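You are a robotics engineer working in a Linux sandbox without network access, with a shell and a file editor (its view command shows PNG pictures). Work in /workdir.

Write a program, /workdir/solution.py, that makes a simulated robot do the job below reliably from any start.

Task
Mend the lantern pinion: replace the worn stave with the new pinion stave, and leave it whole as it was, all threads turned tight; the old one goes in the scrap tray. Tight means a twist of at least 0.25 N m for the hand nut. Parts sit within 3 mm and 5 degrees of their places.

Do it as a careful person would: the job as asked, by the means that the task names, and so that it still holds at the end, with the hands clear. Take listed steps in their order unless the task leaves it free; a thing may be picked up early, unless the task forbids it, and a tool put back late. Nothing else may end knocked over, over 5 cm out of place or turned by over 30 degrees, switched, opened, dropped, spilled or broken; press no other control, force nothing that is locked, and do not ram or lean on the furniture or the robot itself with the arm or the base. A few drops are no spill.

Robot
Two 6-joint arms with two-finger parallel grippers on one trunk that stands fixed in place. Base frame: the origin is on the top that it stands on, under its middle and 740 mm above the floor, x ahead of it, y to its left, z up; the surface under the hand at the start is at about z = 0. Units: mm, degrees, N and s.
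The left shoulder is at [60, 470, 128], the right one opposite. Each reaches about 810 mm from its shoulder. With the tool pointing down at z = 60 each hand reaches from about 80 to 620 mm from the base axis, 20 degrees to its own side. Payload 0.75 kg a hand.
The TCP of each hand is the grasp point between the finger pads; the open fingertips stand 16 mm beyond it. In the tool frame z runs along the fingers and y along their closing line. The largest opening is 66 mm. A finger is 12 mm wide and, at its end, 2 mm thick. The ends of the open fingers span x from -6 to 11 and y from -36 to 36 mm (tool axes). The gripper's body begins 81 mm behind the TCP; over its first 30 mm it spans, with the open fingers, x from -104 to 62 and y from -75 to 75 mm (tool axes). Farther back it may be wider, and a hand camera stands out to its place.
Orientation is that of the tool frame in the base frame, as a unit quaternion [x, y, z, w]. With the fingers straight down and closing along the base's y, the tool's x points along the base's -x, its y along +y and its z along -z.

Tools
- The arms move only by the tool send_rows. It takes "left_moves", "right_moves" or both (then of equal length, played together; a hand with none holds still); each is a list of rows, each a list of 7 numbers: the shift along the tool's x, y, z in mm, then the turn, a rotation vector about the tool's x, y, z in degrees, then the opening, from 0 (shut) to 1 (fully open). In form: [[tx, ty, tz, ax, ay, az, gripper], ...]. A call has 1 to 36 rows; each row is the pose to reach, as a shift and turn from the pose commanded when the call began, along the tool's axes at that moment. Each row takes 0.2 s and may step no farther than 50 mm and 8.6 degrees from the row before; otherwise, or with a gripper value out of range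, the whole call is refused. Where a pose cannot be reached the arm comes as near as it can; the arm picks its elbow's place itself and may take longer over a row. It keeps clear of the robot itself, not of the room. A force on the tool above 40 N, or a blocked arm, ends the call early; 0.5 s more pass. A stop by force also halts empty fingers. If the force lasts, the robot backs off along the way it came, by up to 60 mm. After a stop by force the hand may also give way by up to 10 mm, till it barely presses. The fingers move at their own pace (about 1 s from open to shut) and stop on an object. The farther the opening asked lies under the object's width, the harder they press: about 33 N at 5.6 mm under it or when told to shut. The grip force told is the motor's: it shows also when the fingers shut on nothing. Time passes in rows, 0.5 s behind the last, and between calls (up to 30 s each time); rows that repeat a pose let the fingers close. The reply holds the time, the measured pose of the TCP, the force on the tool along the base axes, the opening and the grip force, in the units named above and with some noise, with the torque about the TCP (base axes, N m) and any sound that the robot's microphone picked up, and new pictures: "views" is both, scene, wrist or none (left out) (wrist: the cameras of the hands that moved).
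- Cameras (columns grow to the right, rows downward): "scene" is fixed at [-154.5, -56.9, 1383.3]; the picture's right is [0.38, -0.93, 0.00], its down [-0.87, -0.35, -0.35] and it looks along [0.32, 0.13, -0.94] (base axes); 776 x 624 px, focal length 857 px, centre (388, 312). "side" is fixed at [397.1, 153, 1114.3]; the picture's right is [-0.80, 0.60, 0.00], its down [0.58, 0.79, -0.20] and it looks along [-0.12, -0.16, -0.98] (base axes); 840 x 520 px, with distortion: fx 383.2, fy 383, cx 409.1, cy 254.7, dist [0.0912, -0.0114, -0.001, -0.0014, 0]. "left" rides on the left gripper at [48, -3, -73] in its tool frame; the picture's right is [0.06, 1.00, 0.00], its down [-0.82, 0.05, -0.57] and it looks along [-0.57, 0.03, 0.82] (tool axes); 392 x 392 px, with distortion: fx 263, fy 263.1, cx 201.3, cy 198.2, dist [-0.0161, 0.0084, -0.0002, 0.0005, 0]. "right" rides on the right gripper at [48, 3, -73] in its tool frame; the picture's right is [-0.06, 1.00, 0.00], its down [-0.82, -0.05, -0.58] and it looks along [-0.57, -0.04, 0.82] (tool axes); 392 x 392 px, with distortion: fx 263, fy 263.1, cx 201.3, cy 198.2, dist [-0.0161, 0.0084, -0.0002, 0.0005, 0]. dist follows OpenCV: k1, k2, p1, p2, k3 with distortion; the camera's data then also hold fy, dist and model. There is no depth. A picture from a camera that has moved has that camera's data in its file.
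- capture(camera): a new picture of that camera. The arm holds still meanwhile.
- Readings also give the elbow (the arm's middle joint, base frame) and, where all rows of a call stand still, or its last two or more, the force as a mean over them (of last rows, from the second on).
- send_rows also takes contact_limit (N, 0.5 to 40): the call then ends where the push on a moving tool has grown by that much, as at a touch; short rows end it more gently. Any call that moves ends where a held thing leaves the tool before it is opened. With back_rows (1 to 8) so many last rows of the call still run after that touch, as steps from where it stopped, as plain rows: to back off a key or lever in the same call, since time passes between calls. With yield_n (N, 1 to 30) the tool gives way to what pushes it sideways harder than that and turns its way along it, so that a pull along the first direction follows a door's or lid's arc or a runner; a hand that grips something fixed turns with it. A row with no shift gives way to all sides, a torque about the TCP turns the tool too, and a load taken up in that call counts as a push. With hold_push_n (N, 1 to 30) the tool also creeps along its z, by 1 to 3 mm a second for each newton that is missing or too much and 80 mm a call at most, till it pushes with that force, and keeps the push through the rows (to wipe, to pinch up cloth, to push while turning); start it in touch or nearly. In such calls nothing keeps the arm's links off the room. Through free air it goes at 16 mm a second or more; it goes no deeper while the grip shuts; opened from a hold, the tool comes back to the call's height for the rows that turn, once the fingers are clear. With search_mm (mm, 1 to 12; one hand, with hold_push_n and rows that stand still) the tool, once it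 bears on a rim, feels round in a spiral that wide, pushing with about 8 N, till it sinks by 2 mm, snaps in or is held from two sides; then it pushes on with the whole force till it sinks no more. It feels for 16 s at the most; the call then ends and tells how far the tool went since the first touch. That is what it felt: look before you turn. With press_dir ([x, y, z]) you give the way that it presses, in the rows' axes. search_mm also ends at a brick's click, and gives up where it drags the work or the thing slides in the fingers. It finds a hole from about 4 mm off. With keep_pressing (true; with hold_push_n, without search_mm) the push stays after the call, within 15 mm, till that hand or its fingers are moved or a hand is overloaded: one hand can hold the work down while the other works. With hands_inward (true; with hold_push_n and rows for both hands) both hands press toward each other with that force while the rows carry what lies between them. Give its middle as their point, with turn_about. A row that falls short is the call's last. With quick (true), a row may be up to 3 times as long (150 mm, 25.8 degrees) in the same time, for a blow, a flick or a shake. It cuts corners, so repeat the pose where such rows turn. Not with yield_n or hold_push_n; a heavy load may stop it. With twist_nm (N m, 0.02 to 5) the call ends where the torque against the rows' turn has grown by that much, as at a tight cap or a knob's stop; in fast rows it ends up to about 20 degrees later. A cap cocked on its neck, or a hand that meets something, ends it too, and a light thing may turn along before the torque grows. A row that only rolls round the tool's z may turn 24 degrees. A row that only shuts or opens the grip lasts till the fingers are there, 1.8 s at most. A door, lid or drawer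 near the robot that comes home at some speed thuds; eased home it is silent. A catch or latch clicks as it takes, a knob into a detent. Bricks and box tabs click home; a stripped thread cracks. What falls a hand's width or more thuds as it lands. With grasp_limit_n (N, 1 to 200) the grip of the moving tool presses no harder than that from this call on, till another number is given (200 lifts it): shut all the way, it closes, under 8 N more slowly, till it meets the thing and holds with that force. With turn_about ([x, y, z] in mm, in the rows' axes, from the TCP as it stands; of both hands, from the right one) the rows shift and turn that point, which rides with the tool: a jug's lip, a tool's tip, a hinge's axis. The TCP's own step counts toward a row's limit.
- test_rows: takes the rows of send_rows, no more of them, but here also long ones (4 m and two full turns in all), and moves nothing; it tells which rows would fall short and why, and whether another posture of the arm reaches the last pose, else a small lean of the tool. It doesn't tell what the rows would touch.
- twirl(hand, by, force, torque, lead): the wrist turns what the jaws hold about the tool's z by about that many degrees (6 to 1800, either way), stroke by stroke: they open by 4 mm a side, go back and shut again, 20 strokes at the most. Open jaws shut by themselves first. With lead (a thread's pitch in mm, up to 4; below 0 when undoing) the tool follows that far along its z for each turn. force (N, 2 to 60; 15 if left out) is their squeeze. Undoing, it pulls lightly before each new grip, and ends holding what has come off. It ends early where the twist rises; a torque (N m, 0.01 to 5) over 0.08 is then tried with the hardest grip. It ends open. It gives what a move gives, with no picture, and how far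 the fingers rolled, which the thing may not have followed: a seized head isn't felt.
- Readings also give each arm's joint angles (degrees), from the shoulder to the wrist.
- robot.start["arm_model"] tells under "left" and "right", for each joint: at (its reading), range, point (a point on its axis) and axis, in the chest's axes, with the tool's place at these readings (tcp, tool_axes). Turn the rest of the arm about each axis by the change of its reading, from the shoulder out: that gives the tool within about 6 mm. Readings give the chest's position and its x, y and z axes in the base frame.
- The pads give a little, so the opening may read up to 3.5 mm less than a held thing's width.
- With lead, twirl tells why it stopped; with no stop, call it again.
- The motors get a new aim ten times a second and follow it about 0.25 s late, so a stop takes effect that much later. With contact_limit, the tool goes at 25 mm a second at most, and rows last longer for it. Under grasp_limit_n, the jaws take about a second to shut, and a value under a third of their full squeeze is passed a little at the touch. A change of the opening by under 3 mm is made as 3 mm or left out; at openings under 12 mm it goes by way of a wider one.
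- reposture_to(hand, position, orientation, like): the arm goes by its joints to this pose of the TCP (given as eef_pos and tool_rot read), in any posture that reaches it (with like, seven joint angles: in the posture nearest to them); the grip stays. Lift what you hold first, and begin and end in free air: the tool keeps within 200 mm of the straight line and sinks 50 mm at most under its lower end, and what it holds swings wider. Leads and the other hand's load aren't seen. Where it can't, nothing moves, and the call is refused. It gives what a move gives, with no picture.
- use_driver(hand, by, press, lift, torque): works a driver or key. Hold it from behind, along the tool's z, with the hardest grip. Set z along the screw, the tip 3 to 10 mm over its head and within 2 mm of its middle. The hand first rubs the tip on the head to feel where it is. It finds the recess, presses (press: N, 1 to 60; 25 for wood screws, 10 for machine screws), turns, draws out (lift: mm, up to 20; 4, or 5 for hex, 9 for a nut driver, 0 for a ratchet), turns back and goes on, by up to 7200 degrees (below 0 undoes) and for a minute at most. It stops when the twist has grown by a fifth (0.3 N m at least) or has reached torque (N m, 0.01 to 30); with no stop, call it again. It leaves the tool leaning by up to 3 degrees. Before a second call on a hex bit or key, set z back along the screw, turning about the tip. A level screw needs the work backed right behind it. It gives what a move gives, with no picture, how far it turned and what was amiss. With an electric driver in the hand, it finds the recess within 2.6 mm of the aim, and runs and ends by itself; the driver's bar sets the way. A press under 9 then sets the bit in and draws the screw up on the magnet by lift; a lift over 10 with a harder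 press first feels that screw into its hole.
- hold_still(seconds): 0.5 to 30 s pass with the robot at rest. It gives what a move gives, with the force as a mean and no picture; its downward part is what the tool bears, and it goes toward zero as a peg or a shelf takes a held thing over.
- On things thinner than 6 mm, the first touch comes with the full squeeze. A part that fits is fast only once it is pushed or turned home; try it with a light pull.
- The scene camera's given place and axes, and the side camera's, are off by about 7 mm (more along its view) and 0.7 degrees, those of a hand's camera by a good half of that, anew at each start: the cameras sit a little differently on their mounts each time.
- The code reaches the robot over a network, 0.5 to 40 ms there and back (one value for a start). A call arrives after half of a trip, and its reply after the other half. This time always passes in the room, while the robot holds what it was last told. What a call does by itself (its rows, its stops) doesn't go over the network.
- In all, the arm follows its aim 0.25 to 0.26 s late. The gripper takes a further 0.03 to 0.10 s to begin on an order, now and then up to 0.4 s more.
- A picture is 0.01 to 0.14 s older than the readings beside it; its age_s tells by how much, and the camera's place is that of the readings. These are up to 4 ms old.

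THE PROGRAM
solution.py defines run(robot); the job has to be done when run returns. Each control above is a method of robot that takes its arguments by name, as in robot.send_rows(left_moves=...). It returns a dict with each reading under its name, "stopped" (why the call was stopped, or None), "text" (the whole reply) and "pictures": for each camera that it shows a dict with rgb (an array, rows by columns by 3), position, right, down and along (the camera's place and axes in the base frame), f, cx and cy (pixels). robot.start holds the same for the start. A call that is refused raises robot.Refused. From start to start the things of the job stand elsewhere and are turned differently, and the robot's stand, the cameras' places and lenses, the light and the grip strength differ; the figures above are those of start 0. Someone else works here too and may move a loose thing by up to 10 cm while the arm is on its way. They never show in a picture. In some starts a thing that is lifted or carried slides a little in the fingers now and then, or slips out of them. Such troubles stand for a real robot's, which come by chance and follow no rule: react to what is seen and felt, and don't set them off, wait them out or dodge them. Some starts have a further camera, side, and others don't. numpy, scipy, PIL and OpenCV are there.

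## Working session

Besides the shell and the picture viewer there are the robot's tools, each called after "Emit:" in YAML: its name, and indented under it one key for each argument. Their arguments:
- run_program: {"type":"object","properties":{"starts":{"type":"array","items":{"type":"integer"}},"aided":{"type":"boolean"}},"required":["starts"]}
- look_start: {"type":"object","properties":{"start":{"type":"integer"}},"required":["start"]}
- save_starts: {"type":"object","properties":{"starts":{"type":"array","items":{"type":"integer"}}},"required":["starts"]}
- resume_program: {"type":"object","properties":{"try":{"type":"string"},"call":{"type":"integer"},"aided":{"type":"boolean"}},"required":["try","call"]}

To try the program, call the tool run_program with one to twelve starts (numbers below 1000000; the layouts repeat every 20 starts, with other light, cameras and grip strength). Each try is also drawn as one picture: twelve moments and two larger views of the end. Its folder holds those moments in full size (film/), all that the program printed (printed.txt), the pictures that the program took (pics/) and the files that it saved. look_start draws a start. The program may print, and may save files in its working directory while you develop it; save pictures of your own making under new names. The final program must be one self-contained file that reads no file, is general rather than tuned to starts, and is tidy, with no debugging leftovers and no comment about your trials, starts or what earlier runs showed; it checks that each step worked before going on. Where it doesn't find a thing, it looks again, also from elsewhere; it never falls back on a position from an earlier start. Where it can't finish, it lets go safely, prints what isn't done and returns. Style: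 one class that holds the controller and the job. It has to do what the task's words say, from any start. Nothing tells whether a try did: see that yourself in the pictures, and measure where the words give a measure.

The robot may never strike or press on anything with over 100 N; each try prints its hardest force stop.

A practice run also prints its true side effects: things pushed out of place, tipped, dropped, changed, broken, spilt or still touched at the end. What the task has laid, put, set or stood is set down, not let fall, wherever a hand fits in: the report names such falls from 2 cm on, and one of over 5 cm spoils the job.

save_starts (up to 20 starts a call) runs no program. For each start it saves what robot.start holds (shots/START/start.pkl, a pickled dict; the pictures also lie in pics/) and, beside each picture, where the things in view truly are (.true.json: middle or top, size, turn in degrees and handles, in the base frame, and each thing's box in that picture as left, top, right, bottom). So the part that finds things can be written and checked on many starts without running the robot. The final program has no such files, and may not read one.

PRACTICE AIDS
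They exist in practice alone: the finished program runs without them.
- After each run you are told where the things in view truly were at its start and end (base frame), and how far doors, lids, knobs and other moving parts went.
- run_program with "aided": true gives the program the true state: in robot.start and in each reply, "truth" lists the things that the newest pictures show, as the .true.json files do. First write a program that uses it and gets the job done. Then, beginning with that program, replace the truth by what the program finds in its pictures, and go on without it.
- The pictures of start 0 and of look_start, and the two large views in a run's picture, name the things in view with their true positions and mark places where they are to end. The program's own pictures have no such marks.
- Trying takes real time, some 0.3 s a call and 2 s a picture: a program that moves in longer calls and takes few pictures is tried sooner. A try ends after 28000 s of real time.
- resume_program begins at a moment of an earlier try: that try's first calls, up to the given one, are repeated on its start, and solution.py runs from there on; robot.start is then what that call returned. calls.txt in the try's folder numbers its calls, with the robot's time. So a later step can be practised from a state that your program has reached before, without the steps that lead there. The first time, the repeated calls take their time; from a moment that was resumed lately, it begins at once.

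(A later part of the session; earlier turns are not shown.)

```bash
cd /workdir; python3 -c "
import json,pickle,os
for i in range(20):
    t=json.load(open(f'shots/{i}/pics/000_scene.true.json'))
    s=pickle.load(open(f'shots/{i}/start.pkl','rb'))
    print('==',i,list(s['pictures']),s['left_eef_pos'],s['right_eef_pos'],s['chest position'],s['chest axes'][0])
    for th in t['things']:
        print('   ',th['name'],th.get('centre',th.get('top')),th['size'],th['yaw'],th.get('foot_top_z'))
" | head -330; python3 -c "import cv2,scipy,numpy,PIL;print(cv2.__version__,scipy.__version__,numpy.__version__,PIL.__version__)"; python3 -c "import matplotlib" ; python3 -c "import torch"; python3 -c "import sklearn"; which gcc g++ cc
```

```text
== 0 ['scene', 'right', 'left', 'side'] [300.6, 470.5, 365.1] [258.5, -131.8, 367.6] [-0.0, 0.0, 128.0] [1.0, 0.0004, 0.0]
    pinion stave [300.0, -245.0, 55.0] [17.0, 17.0, 86.0] -90.0 [12.0, 98.0]
    pinion stave [290.0, -81.0, 104.0] [17.0, 17.0, 86.0] -90.0 [61.0, 147.0]
    pinion stave [326.0, -60.0, 104.0] [17.0, 17.0, 86.0] -90.0 [61.0, 147.0]
    pinion stave [326.0, -19.0, 104.0] [17.0, 17.0, 86.0] -90.0 [61.0, 147.0]
    pinion stave [290.0, 1.0, 104.0] [17.0, 17.0, 86.0] -90.0 [61.0, 147.0]
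    pinion stave [255.0, -19.0, 104.0] [17.0, 17.0, 86.0] -90.0 [61.0, 147.0]
    top disc [290.0, -40.0, 151.0] [114.0, 116.0, 34.0] -90.0 [134.0, 168.0]
    thick washer [290.0, -40.0, 172.0] [44.0, 44.0, 8.0] -90.0 [168.0, 176.0]
    hand nut [290.0, -40.0, 185.0] [40.0, 35.0, 18.0] -90.0 [176.0, 194.0]
    thread cap [290.0, -40.0, 206.0] [22.0, 22.0, 20.0] -90.0 [196.0, 216.0]
    worn stave [255.0, -60.0, 104.0] [17.0, 17.0, 86.0] -90.0 [61.0, 147.0]
    scrap tray [260.0, 230.0, 16.0] [144.0, 104.0] -90.0 None
    pinion stand [290.0, -40.0, 109.0] [170.0, 150.0, 194.0] -90.0 [12.0, 206.0]
    pinion repair board [345.0, -40.0, 12.0] [940.0, 350.0, 24.0] -90.0 [0.0, 25.0]
    scrap tray [260.0, 230.0, 28.0] [150.0, 110.0, 32.0] -90.0 [12.0, 44.0]
== 1 ['scene', 'right', 'left', 'side'] [300.3, 469.7, 326.4] [300.5, -470.2, 326.4] [-0.0, 0.0, 127.9] [1.0, 0.0, 0.0]
    pinion stave [300.0, -245.0, 55.0] [17.0, 17.0, 86.0] -90.0 [12.0, 98.0]
    pinion stave [290.0, -81.0, 104.0] [17.0, 17.0, 86.0] -90.0 [61.0, 147.0]
    pinion stave [326.0, -61.0, 104.0] [17.0, 17.0, 86.0] -90.0 [61.0, 147.0]
    pinion stave [326.0, -20.0, 104.0] [17.0, 17.0, 86.0] -90.0 [61.0, 147.0]
    pinion stave [290.0, 1.0, 104.0] [17.0, 17.0, 86.0] -90.0 [61.0, 147.0]
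    pinion stave [254.0, -20.0, 104.0] [17.0, 17.0, 86.0] -90.0 [61.0, 147.0]
    top disc [290.0, -40.0, 151.0] [114.0, 116.0, 34.0] -90.0 [134.0, 168.0]
    thick washer [290.0, -40.0, 172.0] [44.0, 44.0, 8.0] -90.0 [168.0, 176.0]
    hand nut [290.0, -40.0, 185.0] [40.0, 35.0, 18.0] -90.0 [176.0, 194.0]
    thread cap [290.0, -40.0, 206.0] [22.0, 22.0, 20.0] -90.0 [196.0, 216.0]
    worn stave [254.0, -61.0, 104.0] [17.0, 17.0, 86.0] -90.0 [61.0, 147.0]
    scrap tray [260.0, 230.0, 16.0] [144.0, 104.0] -90.0 None
    scrap tray [260.0, 230.0, 28.0] [150.0, 110.0, 32.0] -90.0 [12.0, 44.0]
== 2 ['scene', 'right', 'left', 'side'] [300.2, 470.3, 326.2] [258.7, -131.6, 367.9] [0.0, 0.1, 127.8] [1.0, 0.0, 0.0]
    pinion stave [300.0, -245.0, 55.0] [17.0, 17.0, 86.0] -90.0 [12.0, 98.0]
    pinion stave [290.0, -81.0, 104.0] [17.0, 17.0, 86.0] -90.0 [61.0, 147.0]
    pinion stave [326.0, -61.0, 104.0] [17.0, 17.0, 86.0] -90.0 [61.0, 147.0]
    pinion stave [326.0, -20.0, 104.0] [17.0, 17.0, 86.0] -90.0 [61.0, 147.0]
    pinion stave [290.0, 1.0, 104.0] [17.0, 17.0, 86.0] -90.0 [61.0, 147.0]
    pinion stave [254.0, -20.0, 104.0] [17.0, 17.0, 86.0] -90.0 [61.0, 147.0]
    top disc [290.0, -40.0, 151.0] [114.0, 116.0, 34.0] -90.0 [134.0, 168.0]
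    thick washer [290.0, -40.0, 172.0] [44.0, 44.0, 8.0] -90.0 [168.0, 176.0]
    hand nut [290.0, -40.0, 185.0] [40.0, 35.0, 18.0] -90.0 [176.0, 194.0]
    thread cap [290.0, -40.0, 206.0] [22.0, 22.0, 20.0] -90.0 [196.0, 216.0]
    worn stave [254.0, -61.0, 104.0] [17.0, 17.0, 86.0] -90.0 [61.0, 147.0]
    scrap tray [260.0, 230.0, 16.0] [144.0, 104.0] -90.0 None
    pinion stand [290.0, -40.0, 109.0] [170.0, 150.0, 194.0] -90.0 [12.0, 206.0]
    pinion repair board [345.0, -40.0, 12.0] [940.0, 350.0, 24.0] -90.0 [0.0, 25.0]
    scrap tray [260.0, 230.0, 28.0] [150.0, 110.0, 32.0] -90.0 [12.0, 44.0]
== 3 ['scene', 'right', 'left', 'side'] [300.6, 470.2, 366.3] [294.6, -197.8, 368.6] [-0.1, -0.1, 128.0] [1.0, 0.0004, 0.0]
    pinion stave [300.0, -245.0, 55.0] [17.0, 17.0, 86.0] -90.0 [12.0, 98.0]
    pinion stave [290.0, -81.0, 104.0] [17.0, 17.0, 86.0] -90.0 [61.0, 147.0]
    pinion stave [326.0, -60.0, 104.0] [17.0, 17.0, 86.0] -90.0 [61.0, 147.0]
    pinion stave [326.0, -19.0, 104.0] [17.0, 17.0, 86.0] -90.0 [61.0, 147.0]
    pinion stave [290.0, 1.0, 104.0] [17.0, 17.0, 86.0] -90.0 [61.0, 147.0]
    pinion stave [255.0, -19.0, 104.0] [17.0, 17.0, 86.0] -90.0 [61.0, 147.0]
    top disc [290.0, -40.0, 151.0] [114.0, 116.0, 34.0] -90.0 [134.0, 168.0]
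    thick washer [290.0, -40.0, 172.0] [44.0, 44.0, 8.0] -90.0 [168.0, 176.0]
    hand nut [290.0, -40.0, 185.0] [40.0, 35.0, 18.0] -90.0 [176.0, 194.0]
    thread cap [290.0, -40.0, 206.0] [22.0, 22.0, 20.0] -90.0 [196.0, 216.0]
    worn stave [255.0, -60.0, 104.0] [17.0, 17.0, 86.0] -90.0 [61.0, 147.0]
    scrap tray [260.0, 230.0, 16.0] [144.0, 104.0] -90.0 None
    pinion stand [290.0, -40.0, 109.0] [170.0, 150.0, 194.0] -90.0 [12.0, 206.0]
    pinion repair board [345.0, -40.0, 12.0] [940.0, 350.0, 24.0] -90.0 [0.0, 25.0]
    scrap tray [260.0, 230.0, 28.0] [150.0, 110.0, 32.0] -90.0 [12.0, 44.0]
== 4 ['scene', 'right', 'left', 'side'] [300.7, 470.2, 366.4] [296.5, -195.2, 367.9] [-0.1, 0.2, 128.0] [1.0, 0.0004, 0.0]
    pinion stave [300.0, -245.0, 55.0] [17.0, 17.0, 86.0] -90.0 [12.0, 98.0]
    pinion stave [290.0, -81.0, 104.0] [17.0, 17.0, 86.0] -90.0 [61.0, 147.0]
    pinion stave [326.0, -60.0, 104.0] [17.0, 17.0, 86.0] -90.0 [61.0, 147.0]
    pinion stave [326.0, -19.0, 104.0] [17.0, 17.0, 86.0] -90.0 [61.0, 147.0]
    pinion stave [290.0, 1.0, 104.0] [17.0, 17.0, 86.0] -90.0 [61.0, 147.0]
    pinion stave [255.0, -19.0, 104.0] [17.0, 17.0, 86.0] -90.0 [61.0, 147.0]
    top disc [290.0, -40.0, 151.0] [114.0, 116.0, 34.0] -90.0 [134.0, 168.0]
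    thick washer [290.0, -40.0, 172.0] [44.0, 44.0, 8.0] -90.0 [168.0, 176.0]
    hand nut [290.0, -40.0, 185.0] [40.0, 35.0, 18.0] -90.0 [176.0, 194.0]
    thread cap [290.0, -40.0, 206.0] [22.0, 22.0, 20.0] -90.0 [196.0, 216.0]
    worn stave [255.0, -60.0, 104.0] [17.0, 17.0, 86.0] -90.0 [61.0, 147.0]
    scrap tray [260.0, 230.0, 16.0] [144.0, 104.0] -90.0 None
    pinion stand [290.0, -40.0, 109.0] [170.0, 150.0, 194.0] -90.0 [12.0, 206.0]
    pinion repair board [345.0, -40.0, 12.0] [940.0, 350.0, 24.0] -90.0 [0.0, 25.0]
    scrap tray [260.0, 230.0, 28.0] [150.0, 110.0, 32.0] -90.0 [12.0, 44.0]
== 5 ['scene', 'right', 'left', 'side'] [300.2, 469.8, 325.8] [300.8, -469.7, 326.1] [0.2, 0.1, 128.0] [1.0, 0.0, 0.0]
    pinion stave [300.0, -245.0, 55.0] [17.0, 17.0, 86.0] -90.0 [12.0, 98.0]
    pinion stave [290.0, -81.0, 104.0] [17.0, 17.0, 86.0] -90.0 [61.0, 147.0]
    pinion stave [326.0, -61.0, 104.0] [17.0, 17.0, 86.0] -90.0 [61.0, 147.0]
    pinion stave [326.0, -20.0, 104.0] [17.0, 17.0, 86.0] -90.0 [61.0, 147.0]
    pinion stave [290.0, 1.0, 104.0] [17.0, 17.0, 86.0] -90.0 [61.0, 147.0]
    pinion stave [254.0, -20.0, 104.0] [17.0, 17.0, 86.0] -90.0 [61.0, 147.0]
    top disc [290.0, -40.0, 151.0] [114.0, 116.0, 34.0] -90.0 [134.0, 168.0]
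    thick washer [290.0, -40.0, 172.0] [44.0, 44.0, 8.0] -90.0 [168.0, 176.0]
    hand nut [290.0, -40.0, 185.0] [40.0, 35.0, 18.0] -90.0 [176.0, 194.0]
    thread cap [290.0, -40.0, 206.0] [22.0, 22.0, 20.0] -90.0 [196.0, 216.0]
    worn stave [254.0, -61.0, 104.0] [17.0, 17.0, 86.0] -90.0 [61.0, 147.0]
    scrap tray [260.0, 230.0, 16.0] [144.0, 104.0] -90.0 None
    scrap tray [260.0, 230.0, 28.0] [150.0, 110.0, 32.0] -90.0 [12.0, 44.0]
== 6 ['scene', 'right', 'left', 'side'] [300.1, 470.3, 365.0] [254.0, -140.1, 368.2] [-0.0, 0.1, 128.0] [1.0, 0.0004, 0.0]
    pinion stave [300.0, -245.0, 55.0] [17.0, 17.0, 86.0] -90.0 [12.0, 98.0]
    pinion stave [290.0, -81.0, 104.0] [17.0, 17.0, 86.0] -90.0 [61.0, 147.0]
    pinion stave [326.0, -60.0, 104.0] [17.0, 17.0, 86.0] -90.0 [61.0, 147.0]
    pinion stave [326.0, -19.0, 104.0] [17.0, 17.0, 86.0] -90.0 [61.0, 147.0]
    pinion stave [290.0, 1.0, 104.0] [17.0, 17.0, 86.0] -90.0 [61.0, 147.0]
    pinion stave [255.0, -19.0, 104.0] [17.0, 17.0, 86.0] -90.0 [61.0, 147.0]
    top disc [290.0, -40.0, 151.0] [114.0, 116.0, 34.0] -90.0 [134.0, 168.0]
    thick washer [290.0, -40.0, 172.0] [44.0, 44.0, 8.0] -90.0 [168.0, 176.0]
    hand nut [290.0, -40.0, 185.0] [40.0, 35.0, 18.0] -90.0 [176.0, 194.0]
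    thread cap [290.0, -40.0, 206.0] [22.0, 22.0, 20.0] -90.0 [196.0, 216.0]
    worn stave [255.0, -60.0, 104.0] [17.0, 17.0, 86.0] -90.0 [61.0, 147.0]
    scrap tray [260.0, 230.0, 16.0] [144.0, 104.0] -90.0 None
    pinion stand [290.0, -40.0, 109.0] [170.0, 150.0, 194.0] -90.0 [12.0, 206.0]
    pinion repair board [345.0, -40.0, 12.0] [940.0, 350.0, 24.0] -90.0 [0.0, 25.0]
    scrap tray [260.0, 230.0, 28.0] [150.0, 110.0, 32.0] -90.0 [12.0, 44.0]
== 7 ['scene', 'right', 'left', 'side'] [300.5, 470.4, 326.0] [295.6, -196.2, 368.3] [0.0, 0.1, 127.8] [1.0, 0.0004, 0.0]
    pinion stave [300.0, -245.0, 55.0] [17.0, 17.0, 86.0] -90.0 [12.0, 98.0]
    pinion stave [290.0, -81.0, 104.0] [17.0, 17.0, 86.0] -90.0 [61.0, 147.0]
    pinion stave [326.0, -60.0, 104.0] [17.0, 17.0, 86.0] -90.0 [61.0, 147.0]
    pinion stave [326.0, -19.0, 104.0] [17.0, 17.0, 86.0] -90.0 [61.0, 147.0]
    pinion stave [290.0, 1.0, 104.0] [17.0, 17.0, 86.0] -90.0 [61.0, 147.0]
    pinion stave [255.0, -19.0, 104.0] [17.0, 17.0, 86.0] -90.0 [61.0, 147.0]
    top disc [290.0, -40.0, 151.0] [114.0, 116.0, 34.0] -90.0 [134.0, 168.0]
    thick washer [290.0, -40.0, 172.0] [44.0, 44.0, 8.0] -90.0 [168.0, 176.0]
    hand nut [290.0, -40.0, 185.0] [40.0, 35.0, 18.0] -90.0 [176.0, 194.0]
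    thread cap [290.0, -40.0, 206.0] [22.0, 22.0, 20.0] -90.0 [196.0, 216.0]
    worn stave [255.0, -60.0, 104.0] [17.0, 17.0, 86.0] -90.0 [61.0, 147.0]
    scrap tray [260.0, 230.0, 16.0] [144.0, 104.0] -90.0 None
    pinion stand [290.0, -40.0, 109.0] [170.0, 150.0, 194.0] -90.0 [12.0, 206.0]
    scrap tray [260.0, 230.0, 28.0] [150.0, 110.0, 32.0] -90.0 [12.0, 44.0]
    pinion repair board [345.0, -40.0, 12.0] [940.0, 350.0, 24.0] -90.0 [0.0, 25.0]
== 8 ['scene', 'right', 'left', 'side'] [300.1, 470.0, 326.3] [300.1, -470.0, 326.4] [0.0, 0.1, 128.0] [1.0, 0.0, 0.0]
    pinion stave [300.0, -245.0, 55.0] [17.0, 17.0, 86.0] -90.0 [12.0, 98.0]
    pinion stave [290.0, -81.0, 104.0] [17.0, 17.0, 86.0] -90.0 [61.0, 147.0]
    pinion stave [326.0, -61.0, 104.0] [17.0, 17.0, 86.0] -90.0 [61.0, 147.0]
    pinion stave [326.0, -20.0, 104.0] [17.0, 17.0, 86.0] -90.0 [61.0, 147.0]
    pinion stave [290.0, 1.0, 104.0] [17.0, 17.0, 86.0] -90.0 [61.0, 147.0]
    pinion stave [254.0, -20.0, 104.0] [17.0, 17.0, 86.0] -90.0 [61.0, 147.0]
    top disc [290.0, -40.0, 151.0] [114.0, 116.0, 34.0] -90.0 [134.0, 168.0]
    thick washer [290.0, -40.0, 172.0] [44.0, 44.0, 8.0] -90.0 [168.0, 176.0]
    hand nut [290.0, -40.0, 185.0] [40.0, 35.0, 18.0] -90.0 [176.0, 194.0]
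    thread cap [290.0, -40.0, 206.0] [22.0, 22.0, 20.0] -90.0 [196.0, 216.0]
    worn stave [254.0, -61.0, 104.0] [17.0, 17.0, 86.0] -90.0 [61.0, 147.0]
    scrap tray [260.0, 230.0, 16.0] [144.0, 104.0] -90.0 None
    scrap tray [260.0, 230.0, 28.0] [150.0, 110.0, 32.0] -90.0 [12.0, 44.0]
== 9 ['scene', 'right', 'left', 'side'] [300.2, 470.2, 326.1] [298.9, -191.3, 368.2] [-0.1, 0.0, 128.0] [1.0, 0.0004, 0.0]
    pinion stave [300.0, -245.0, 55.0] [17.0, 17.0, 86.0] -90.0 [12.0, 98.0]
    pinion stave [290.0, -81.0, 104.0] [17.0, 17.0, 86.0] -90.0 [61.0, 147.0]
    pinion stave [326.0, -60.0, 104.0] [17.0, 17.0, 86.0] -90.0 [61.0, 147.0]
    pinion stave [326.0, -19.0, 104.0] [17.0, 17.0, 86.0] -90.0 [61.0, 147.0]
    pinion stave [290.0, 1.0, 104.0] [17.0, 17.0, 86.0] -90.0 [61.0, 147.0]
    pinion stave [255.0, -19.0, 104.0] [17.0, 17.0, 86.0] -90.0 [61.0, 147.0]
    top disc [290.0, -40.0, 151.0] [114.0, 116.0, 34.0] -90.0 [134.0, 168.0]
    thick washer [290.0, -40.0, 172.0] [44.0, 44.0, 8.0] -90.0 [168.0, 176.0]
    hand nut [290.0, -40.0, 185.0] [40.0, 35.0, 18.0] -90.0 [176.0, 194.0]
    thread cap [290.0, -40.0, 206.0] [22.0, 22.0, 20.0] -90.0 [196.0, 216.0]
    worn stave [255.0, -60.0, 104.0] [17.0, 17.0, 86.0] -90.0 [61.0, 147.0]
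    scrap tray [260.0, 230.0, 16.0] [144.0, 104.0] -90.0 None
    pinion stand [290.0, -40.0, 109.0] [170.0, 150.0, 194.0] -90.0 [12.0, 206.0]
    scrap tray [260.0, 230.0, 28.0] [150.0, 110.0, 32.0] -90.0 [12.0, 44.0]
    pinion repair board [345.0, -40.0, 12.0] [940.0, 350.0, 24.0] -90.0 [0.0, 25.0]
== 10 ['scene', 'right', 'left', 'side'] [300.3, 469.7, 326.4] [276.4, -221.7, 368.7] [0.0, -0.1, 128.1] [1.0, 0.0, 0.0]
    pinion stave [300.0, -295.0, 55.0] [17.0, 17.0, 86.0] -90.0 [12.0, 98.0]
    pinion stave [290.0, -131.0, 104.0] [17.0, 17.0, 86.0] -90.0 [61.0, 147.0]
    pinion stave [326.0, -111.0, 104.0] [17.0, 17.0, 86.0] -90.0 [61.0, 147.0]
    pinion stave [326.0, -70.0, 104.0] [17.0, 17.0, 86.0] -90.0 [61.0, 147.0]
    pinion stave [290.0, -49.0, 104.0] [17.0, 17.0, 86.0] -90.0 [61.0, 147.0]
    pinion stave [254.0, -70.0, 104.0] [17.0, 17.0, 86.0] -90.0 [61.0, 147.0]
    top disc [290.0, -90.0, 151.0] [114.0, 116.0, 34.0] -90.0 [134.0, 168.0]
    thick washer [290.0, -90.0, 172.0] [44.0, 44.0, 8.0] -90.0 [168.0, 176.0]
    hand nut [290.0, -90.0, 185.0] [40.0, 35.0, 18.0] -90.0 [176.0, 194.0]
    thread cap [290.0, -90.0, 206.0] [22.0, 22.0, 20.0] -90.0 [196.0, 216.0]
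    worn stave [254.0, -111.0, 104.0] [17.0, 17.0, 86.0] -90.0 [61.0, 147.0]
    scrap tray [260.0, 180.0, 16.0] [144.0, 104.0] -90.0 None
    pinion stand [290.0, -90.0, 109.0] [170.0, 150.0, 194.0] -90.0 [12.0, 206.0]
    pinion repair board [345.0, -90.0, 12.0] [940.0, 350.0, 24.0] -90.0 [0.0, 25.0]
    scrap tray [260.0, 180.0, 28.0] [150.0, 110.0, 32.0] -90.0 [12.0, 44.0]
== 11 ['scene', 'right', 'left', 'side'] [300.1, 469.7, 326.1] [259.0, -131.3, 367.4] [-0.4, -0.2, 127.9] [1.0, 0.0, 0.0]
    pinion stave [300.0, -245.0, 55.0] [17.0, 17.0, 86.0] -90.0 [12.0, 98.0]
    pinion stave [290.0, -81.0, 104.0] [17.0, 17.0, 86.0] -90.0 [61.0, 147.0]
    pinion stave [326.0, -61.0, 104.0] [17.0, 17.0, 86.0] -90.0 [61.0, 147.0]
    pinion stave [326.0, -20.0, 104.0] [17.0, 17.0, 86.0] -90.0 [61.0, 147.0]
    pinion stave [290.0, 1.0, 104.0] [17.0, 17.0, 86.0] -90.0 [61.0, 147.0]
    pinion stave [254.0, -20.0, 104.0] [17.0, 17.0, 86.0] -90.0 [61.0, 147.0]
    top disc [290.0, -40.0, 151.0] [114.0, 116.0, 34.0] -90.0 [134.0, 168.0]
    thick washer [290.0, -40.0, 172.0] [44.0, 44.0, 8.0] -90.0 [168.0, 176.0]
    hand nut [290.0, -40.0, 185.0] [40.0, 35.0, 18.0] -90.0 [176.0, 194.0]
    thread cap [290.0, -40.0, 206.0] [22.0, 22.0, 20.0] -90.0 [196.0, 216.0]
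    worn stave [254.0, -61.0, 104.0] [17.0, 17.0, 86.0] -90.0 [61.0, 147.0]
    scrap tray [260.0, 230.0, 16.0] [144.0, 104.0] -90.0 None
    pinion stand [290.0, -40.0, 109.0] [170.0, 150.0, 194.0] -90.0 [12.0, 206.0]
    pinion repair board [345.0, -40.0, 12.0] [940.0, 350.0, 24.0] -90.0 [0.0, 25.0]
    scrap tray [260.0, 230.0, 28.0] [150.0, 110.0, 32.0] -90.0 [12.0, 44.0]
== 12 ['scene', 'right', 'left', 'side'] [300.4, 470.6, 364.0] [293.6, -199.2, 368.5] [-0.2, 0.2, 128.0] [1.0, 0.0004, 0.0]
    pinion stave [300.0, -245.0, 55.0] [17.0, 17.0, 86.0] -90.0 [12.0, 98.0]
    pinion stave [290.0, -81.0, 104.0] [17.0, 17.0, 86.0] -90.0 [61.0, 147.0]
    pinion stave [326.0, -60.0, 104.0] [17.0, 17.0, 86.0] -90.0 [61.0, 147.0]
    pinion stave [326.0, -19.0, 104.0] [17.0, 17.0, 86.0] -90.0 [61.0, 147.0]
    pinion stave [290.0, 1.0, 104.0] [17.0, 17.0, 86.0] -90.0 [61.0, 147.0]
    pinion stave [255.0, -19.0, 104.0] [17.0, 17.0, 86.0] -90.0 [61.0, 147.0]
    top disc [290.0, -40.0, 151.0] [114.0, 116.0, 34.0] -90.0 [134.0, 168.0]
    thick washer [290.0, -40.0, 172.0] [44.0, 44.0, 8.0] -90.0 [168.0, 176.0]
    hand nut [290.0, -40.0, 185.0] [40.0, 35.0, 18.0] -90.0 [176.0, 194.0]
    thread cap [290.0, -40.0, 206.0] [22.0, 22.0, 20.0] -90.0 [196.0, 216.0]
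    worn stave [255.0, -60.0, 104.0] [17.0, 17.0, 86.0] -90.0 [61.0, 147.0]
    scrap tray [260.0, 230.0, 16.0] [144.0, 104.0] -90.0 None
    pinion stand [290.0, -40.0, 109.0] [170.0, 150.0, 194.0] -90.0 [12.0, 206.0]
    pinion repair board [345.0, -40.0, 12.0] [940.0, 350.0, 24.0] -90.0 [0.0, 25.0]
    scrap tray [260.0, 230.0, 28.0] [150.0, 110.0, 32.0] -90.0 [12.0, 44.0]
== 13 ['scene', 'right', 'left', 'side'] [284.2, 212.4, 368.5] [300.7, -469.9, 326.3] [-0.0, 0.0, 127.9] [1.0, 0.0, 0.0]
    pinion stave [300.0, -145.0, 55.0] [17.0, 17.0, 86.0] -90.0 [12.0, 98.0]
    pinion stave [290.0, 19.0, 104.0] [17.0, 17.0, 86.0] -90.0 [61.0, 147.0]
    pinion stave [326.0, 39.0, 104.0] [17.0, 17.0, 86.0] -90.0 [61.0, 147.0]
    pinion stave [326.0, 80.0, 104.0] [17.0, 17.0, 86.0] -90.0 [61.0, 147.0]
    pinion stave [290.0, 101.0, 104.0] [17.0, 17.0, 86.0] -90.0 [61.0, 147.0]
    pinion stave [254.0, 80.0, 104.0] [17.0, 17.0, 86.0] -90.0 [61.0, 147.0]
    top disc [290.0, 60.0, 151.0] [114.0, 116.0, 34.0] -90.0 [134.0, 168.0]
    thick washer [290.0, 60.0, 172.0] [44.0, 44.0, 8.0] -90.0 [168.0, 176.0]
    hand nut [290.0, 60.0, 185.0] [40.0, 35.0, 18.0] -90.0 [176.0, 194.0]
    thread cap [290.0, 60.0, 206.0] [22.0, 22.0, 20.0] -90.0 [196.0, 216.0]
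    worn stave [254.0, 39.0, 104.0] [17.0, 17.0, 86.0] -90.0 [61.0, 147.0]
    scrap tray [260.0, 330.0, 16.0] [144.0, 104.0] -90.0 None
    scrap tray [260.0, 330.0, 28.0] [150.0, 110.0, 32.0] -90.0 [12.0, 44.0]
    pinion stand [290.0, 60.0, 109.0] [170.0, 150.0, 194.0] -90.0 [12.0, 206.0]
    pinion repair board [345.0, 60.0, 12.0] [940.0, 350.0, 24.0] -90.0 [0.0, 25.0]
== 14 ['scene', 'right', 'left', 'side'] [301.0, 469.6, 365.4] [272.8, -226.4, 368.5] [-0.0, -0.0, 127.8] [1.0, 0.0, 0.0]
    pinion stave [300.0, -295.0, 55.0] [17.0, 17.0, 86.0] -90.0 [12.0, 98.0]
    pinion stave [290.0, -131.0, 104.0] [17.0, 17.0, 86.0] -90.0 [61.0, 147.0]
    pinion stave [326.0, -111.0, 104.0] [17.0, 17.0, 86.0] -90.0 [61.0, 147.0]
    pinion stave [326.0, -70.0, 104.0] [17.0, 17.0, 86.0] -90.0 [61.0, 147.0]
    pinion stave [290.0, -49.0, 104.0] [17.0, 17.0, 86.0] -90.0 [61.0, 147.0]
    pinion stave [254.0, -70.0, 104.0] [17.0, 17.0, 86.0] -90.0 [61.0, 147.0]
    top disc [290.0, -90.0, 151.0] [114.0, 116.0, 34.0] -90.0 [134.0, 168.0]
    thick washer [290.0, -90.0, 172.0] [44.0, 44.0, 8.0] -90.0 [168.0, 176.0]
    hand nut [290.0, -90.0, 185.0] [40.0, 35.0, 18.0] -90.0 [176.0, 194.0]
    thread cap [290.0, -90.0, 206.0] [22.0, 22.0, 20.0] -90.0 [196.0, 216.0]
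    worn stave [254.0, -111.0, 104.0] [17.0, 17.0, 86.0] -90.0 [61.0, 147.0]
    scrap tray [260.0, 180.0, 16.0] [144.0, 104.0] -90.0 None
    pinion stand [290.0, -90.0, 109.0] [170.0, 150.0, 194.0] -90.0 [12.0, 206.0]
    pinion repair board [345.0, -90.0, 12.0] [940.0, 350.0, 24.0] -90.0 [0.0, 25.0]
== 15 ['scene', 'right', 'left', 'side'] [300.9, 469.6, 363.1] [299.2, -189.5, 368.0] [-0.1, 0.0, 128.0] [1.0, 0.0, 0.0]
    pinion stave [300.0, -245.0, 55.0] [17.0, 17.0, 86.0] -90.0 [12.0, 98.0]
    pinion stave [290.0, -81.0, 104.0] [17.0, 17.0, 86.0] -90.0 [61.0, 147.0]
    pinion stave [326.0, -61.0, 104.0] [17.0, 17.0, 86.0] -90.0 [61.0, 147.0]
    pinion stave [326.0, -20.0, 104.0] [17.0, 17.0, 86.0] -90.0 [61.0, 147.0]
    pinion stave [290.0, 1.0, 104.0] [17.0, 17.0, 86.0] -90.0 [61.0, 147.0]
    pinion stave [254.0, -20.0, 104.0] [17.0, 17.0, 86.0] -90.0 [61.0, 147.0]
    top disc [290.0, -40.0, 151.0] [114.0, 116.0, 34.0] -90.0 [134.0, 168.0]
    thick washer [290.0, -40.0, 172.0] [44.0, 44.0, 8.0] -90.0 [168.0, 176.0]
    hand nut [290.0, -40.0, 185.0] [40.0, 35.0, 18.0] -90.0 [176.0, 194.0]
    thread cap [290.0, -40.0, 206.0] [22.0, 22.0, 20.0] -90.0 [196.0, 216.0]
    worn stave [254.0, -61.0, 104.0] [17.0, 17.0, 86.0] -90.0 [61.0, 147.0]
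    scrap tray [260.0, 230.0, 16.0] [144.0, 104.0] -90.0 None
    pinion stand [290.0, -40.0, 109.0] [170.0, 150.0, 194.0] -90.0 [12.0, 206.0]
    pinion repair board [345.0, -40.0, 12.0] [940.0, 350.0, 24.0] -90.0 [0.0, 25.0]
    scrap tray [260.0, 230.0, 28.0] [150.0, 110.0, 32.0] -90.0 [12.0, 44.0]
== 16 ['scene', 'right', 'left', 'side'] [300.8, 470.8, 364.2] [257.5, -134.1, 367.7] [0.1, 0.0, 128.2] [1.0, 0.0004, 0.0]
    pinion stave [300.0, -245.0, 55.0] [17.0, 17.0, 86.0] -90.0 [12.0, 98.0]
    pinion stave [290.0, -81.0, 104.0] [17.0, 17.0, 86.0] -90.0 [61.0, 147.0]
    pinion stave [326.0, -60.0, 104.0] [17.0, 17.0, 86.0] -90.0 [61.0, 147.0]
    pinion stave [326.0, -19.0, 104.0] [17.0, 17.0, 86.0] -90.0 [61.0, 147.0]
    pinion stave [290.0, 1.0, 104.0] [17.0, 17.0, 86.0] -90.0 [61.0, 147.0]
    pinion stave [255.0, -19.0, 104.0] [17.0, 17.0, 86.0] -90.0 [61.0, 147.0]
    top disc [290.0, -40.0, 151.0] [114.0, 116.0, 34.0] -90.0 [134.0, 168.0]
    thick washer [290.0, -40.0, 172.0] [44.0, 44.0, 8.0] -90.0 [168.0, 176.0]
    hand nut [290.0, -40.0, 185.0] [40.0, 35.0, 18.0] -90.0 [176.0, 194.0]
    thread cap [290.0, -40.0, 206.0] [22.0, 22.0, 20.0] -90.0 [196.0, 216.0]
    worn stave [255.0, -60.0, 104.0] [17.0, 17.0, 86.0] -90.0 [61.0, 147.0]
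    scrap tray [260.0, 230.0, 16.0] [144.0, 104.0] -90.0 None
    pinion stand [290.0, -40.0, 109.0] [170.0, 150.0, 194.0] -90.0 [12.0, 206.0]
    pinion repair board [345.0, -40.0, 12.0] [940.0, 350.0, 24.0] -90.0 [0.0, 25.0]
    scrap tray [260.0, 230.0, 28.0] [150.0, 110.0, 32.0] -90.0 [12.0, 44.0]
== 17 ['scene', 'right', 'left', 'side'] [300.7, 470.5, 362.5] [252.4, -142.2, 367.2] [0.1, 0.1, 127.9] [1.0, 0.0004, 0.0]
    pinion stave [300.0, -245.0, 55.0] [17.0, 17.0, 86.0] -90.0 [12.0, 98.0]
    pinion stave [290.0, -81.0, 104.0] [17.0, 17.0, 86.0] -90.0 [61.0, 147.0]
    pinion stave [326.0, -60.0, 104.0] [17.0, 17.0, 86.0] -90.0 [61.0, 147.0]
    pinion stave [326.0, -19.0, 104.0] [17.0, 17.0, 86.0] -90.0 [61.0, 147.0]
    pinion stave [290.0, 1.0, 104.0] [17.0, 17.0, 86.0] -90.0 [61.0, 147.0]
    pinion stave [255.0, -19.0, 104.0] [17.0, 17.0, 86.0] -90.0 [61.0, 147.0]
    top disc [290.0, -40.0, 151.0] [114.0, 116.0, 34.0] -90.0 [134.0, 168.0]
    thick washer [290.0, -40.0, 172.0] [44.0, 44.0, 8.0] -90.0 [168.0, 176.0]
    hand nut [290.0, -40.0, 185.0] [40.0, 35.0, 18.0] -90.0 [176.0, 194.0]
    thread cap [290.0, -40.0, 206.0] [22.0, 22.0, 20.0] -90.0 [196.0, 216.0]
    worn stave [255.0, -60.0, 104.0] [17.0, 17.0, 86.0] -90.0 [61.0, 147.0]
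    scrap tray [260.0, 230.0, 16.0] [144.0, 104.0] -90.0 None
    pinion stand [290.0, -40.0, 109.0] [170.0, 150.0, 194.0] -90.0 [12.0, 206.0]
    pinion repair board [345.0, -40.0, 12.0] [940.0, 350.0, 24.0] -90.0 [0.0, 25.0]
    scrap tray [260.0, 230.0, 28.0] [150.0, 110.0, 32.0] -90.0 [12.0, 44.0]
== 18 ['scene', 'right', 'left', 'side'] [300.6, 470.3, 326.0] [300.6, -469.7, 326.2] [-0.1, 0.1, 128.0] [1.0, 0.0, 0.0]
    pinion stave [300.0, -245.0, 55.0] [17.0, 17.0, 86.0] -90.0 [12.0, 98.0]
    pinion stave [290.0, -81.0, 104.0] [17.0, 17.0, 86.0] -90.0 [61.0, 147.0]
    pinion stave [326.0, -61.0, 104.0] [17.0, 17.0, 86.0] -90.0 [61.0, 147.0]
    pinion stave [326.0, -20.0, 104.0] [17.0, 17.0, 86.0] -90.0 [61.0, 147.0]
    pinion stave [290.0, 1.0, 104.0] [17.0, 17.0, 86.0] -90.0 [61.0, 147.0]
    pinion stave [254.0, -20.0, 104.0] [17.0, 17.0, 86.0] -90.0 [61.0, 147.0]
    top disc [290.0, -40.0, 151.0] [114.0, 116.0, 34.0] -90.0 [134.0, 168.0]
    thick washer [290.0, -40.0, 172.0] [44.0, 44.0, 8.0] -90.0 [168.0, 176.0]
    hand nut [290.0, -40.0, 185.0] [40.0, 35.0, 18.0] -90.0 [176.0, 194.0]
    thread cap [290.0, -40.0, 206.0] [22.0, 22.0, 20.0] -90.0 [196.0, 216.0]
    worn stave [254.0, -61.0, 104.0] [17.0, 17.0, 86.0] -90.0 [61.0, 147.0]
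    scrap tray [260.0, 230.0, 16.0] [144.0, 104.0] -90.0 None
    scrap tray [260.0, 230.0, 28.0] [150.0, 110.0, 32.0] -90.0 [12.0, 44.0]
== 19 ['scene', 'right', 'left', 'side'] [259.8, 130.1, 367.0] [300.1, -469.9, 326.7] [-0.0, 0.0, 128.2] [1.0, 0.0, 0.0]
    pinion stave [300.0, -195.0, 55.0] [17.0, 17.0, 86.0] -90.0 [12.0, 98.0]
    pinion stave [290.0, -31.0, 104.0] [17.0, 17.0, 86.0] -90.0 [61.0, 147.0]
    pinion stave [326.0, -11.0, 104.0] [17.0, 17.0, 86.0] -90.0 [61.0, 147.0]
    pinion stave [326.0, 30.0, 104.0] [17.0, 17.0, 86.0] -90.0 [61.0, 147.0]
    pinion stave [290.0, 51.0, 104.0] [17.0, 17.0, 86.0] -90.0 [61.0, 147.0]
    pinion stave [254.0, 30.0, 104.0] [17.0, 17.0, 86.0] -90.0 [61.0, 147.0]
    top disc [290.0, 10.0, 151.0] [114.0, 116.0, 34.0] -90.0 [134.0, 168.0]
    thick washer [290.0, 10.0, 172.0] [44.0, 44.0, 8.0] -90.0 [168.0, 176.0]
    hand nut [290.0, 10.0, 185.0] [40.0, 35.0, 18.0] -90.0 [176.0, 194.0]
    thread cap [290.0, 10.0, 206.0] [22.0, 22.0, 20.0] -90.0 [196.0, 216.0]
    worn stave [254.0, -11.0, 104.0] [17.0, 17.0, 86.0] -90.0 [61.0, 147.0]
    scrap tray [260.0, 280.0, 16.0] [144.0, 104.0] -90.0 None
    pinion stand [290.0, 10.0, 109.0] [170.0, 150.0, 194.0] -90.0 [12.0, 206.0]
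    scrap tray [260.0, 280.0, 28.0] [150.0, 110.0, 32.0] -90.0 [12.0, 44.0]
    pinion repair board [345.0, 10.0, 12.0] [940.0, 350.0, 24.0] -90.0 [0.0, 25.0]
4.12.0 1.16.1 2.3.5 12.3.0Traceback (most recent call last):
  File "<string>", line 1, in <module>
    import matplotlib
ModuleNotFoundError: No module named 'matplotlib'
Traceback (most recent call last):
  File "<string>", line 1, in <module>
    import torch
ModuleNotFoundError: No module named 'torch'
Traceback (most recent call last):
  File "<string>", line 1, in <module>
    import sklearn
ModuleNotFoundError: No module named 'sklearn'
which: no gcc in (/usr/local/sbin:/usr/local/bin:/usr/sbin:/usr/bin:/sbin:/bin)
which: no g++ in (/usr/local/sbin:/usr/local/bin:/usr/sbin:/usr/bin:/sbin:/bin)
which: no cc in (/usr/local/sbin:/usr/local/bin:/usr/sbin:/usr/bin:/sbin:/bin)
```

```bash
cd /workdir; mkdir -p view; python3 -c "
from PIL import Image
import pickle
ims=[Image.fromarray(pickle.load(open(f'shots/{i}/start.pkl','rb'))['pictures']['scene']['rgb']) for i in range(20)]
print([im.size for im in ims])
for k in range(0,20,4):
    W=Image.new('RGB',(1600,1280))
    for j in range(4):
        W.paste(ims[k+j],((j%2)*800,(j//2)*640))
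    W.save(f'view/scenes{k}.png')
ims[0].crop((270,0,560,230)).resize((1450,1150),Image.LANCZOS).save('view/card.png')
ims[0].crop((390,260,750,460)).resize((1800,1000),Image.LANCZOS).save('view/work.png')
"
```

```text
[(776, 624), (776, 624), (776, 624), (776, 624), (776, 624), (776, 624), (776, 624), (776, 624), (776, 624), (776, 624), (776, 624), (776, 624), (776, 624), (776, 624), (776, 624), (776, 624), (776, 624), (776, 624), (776, 624), (776, 624)]
```

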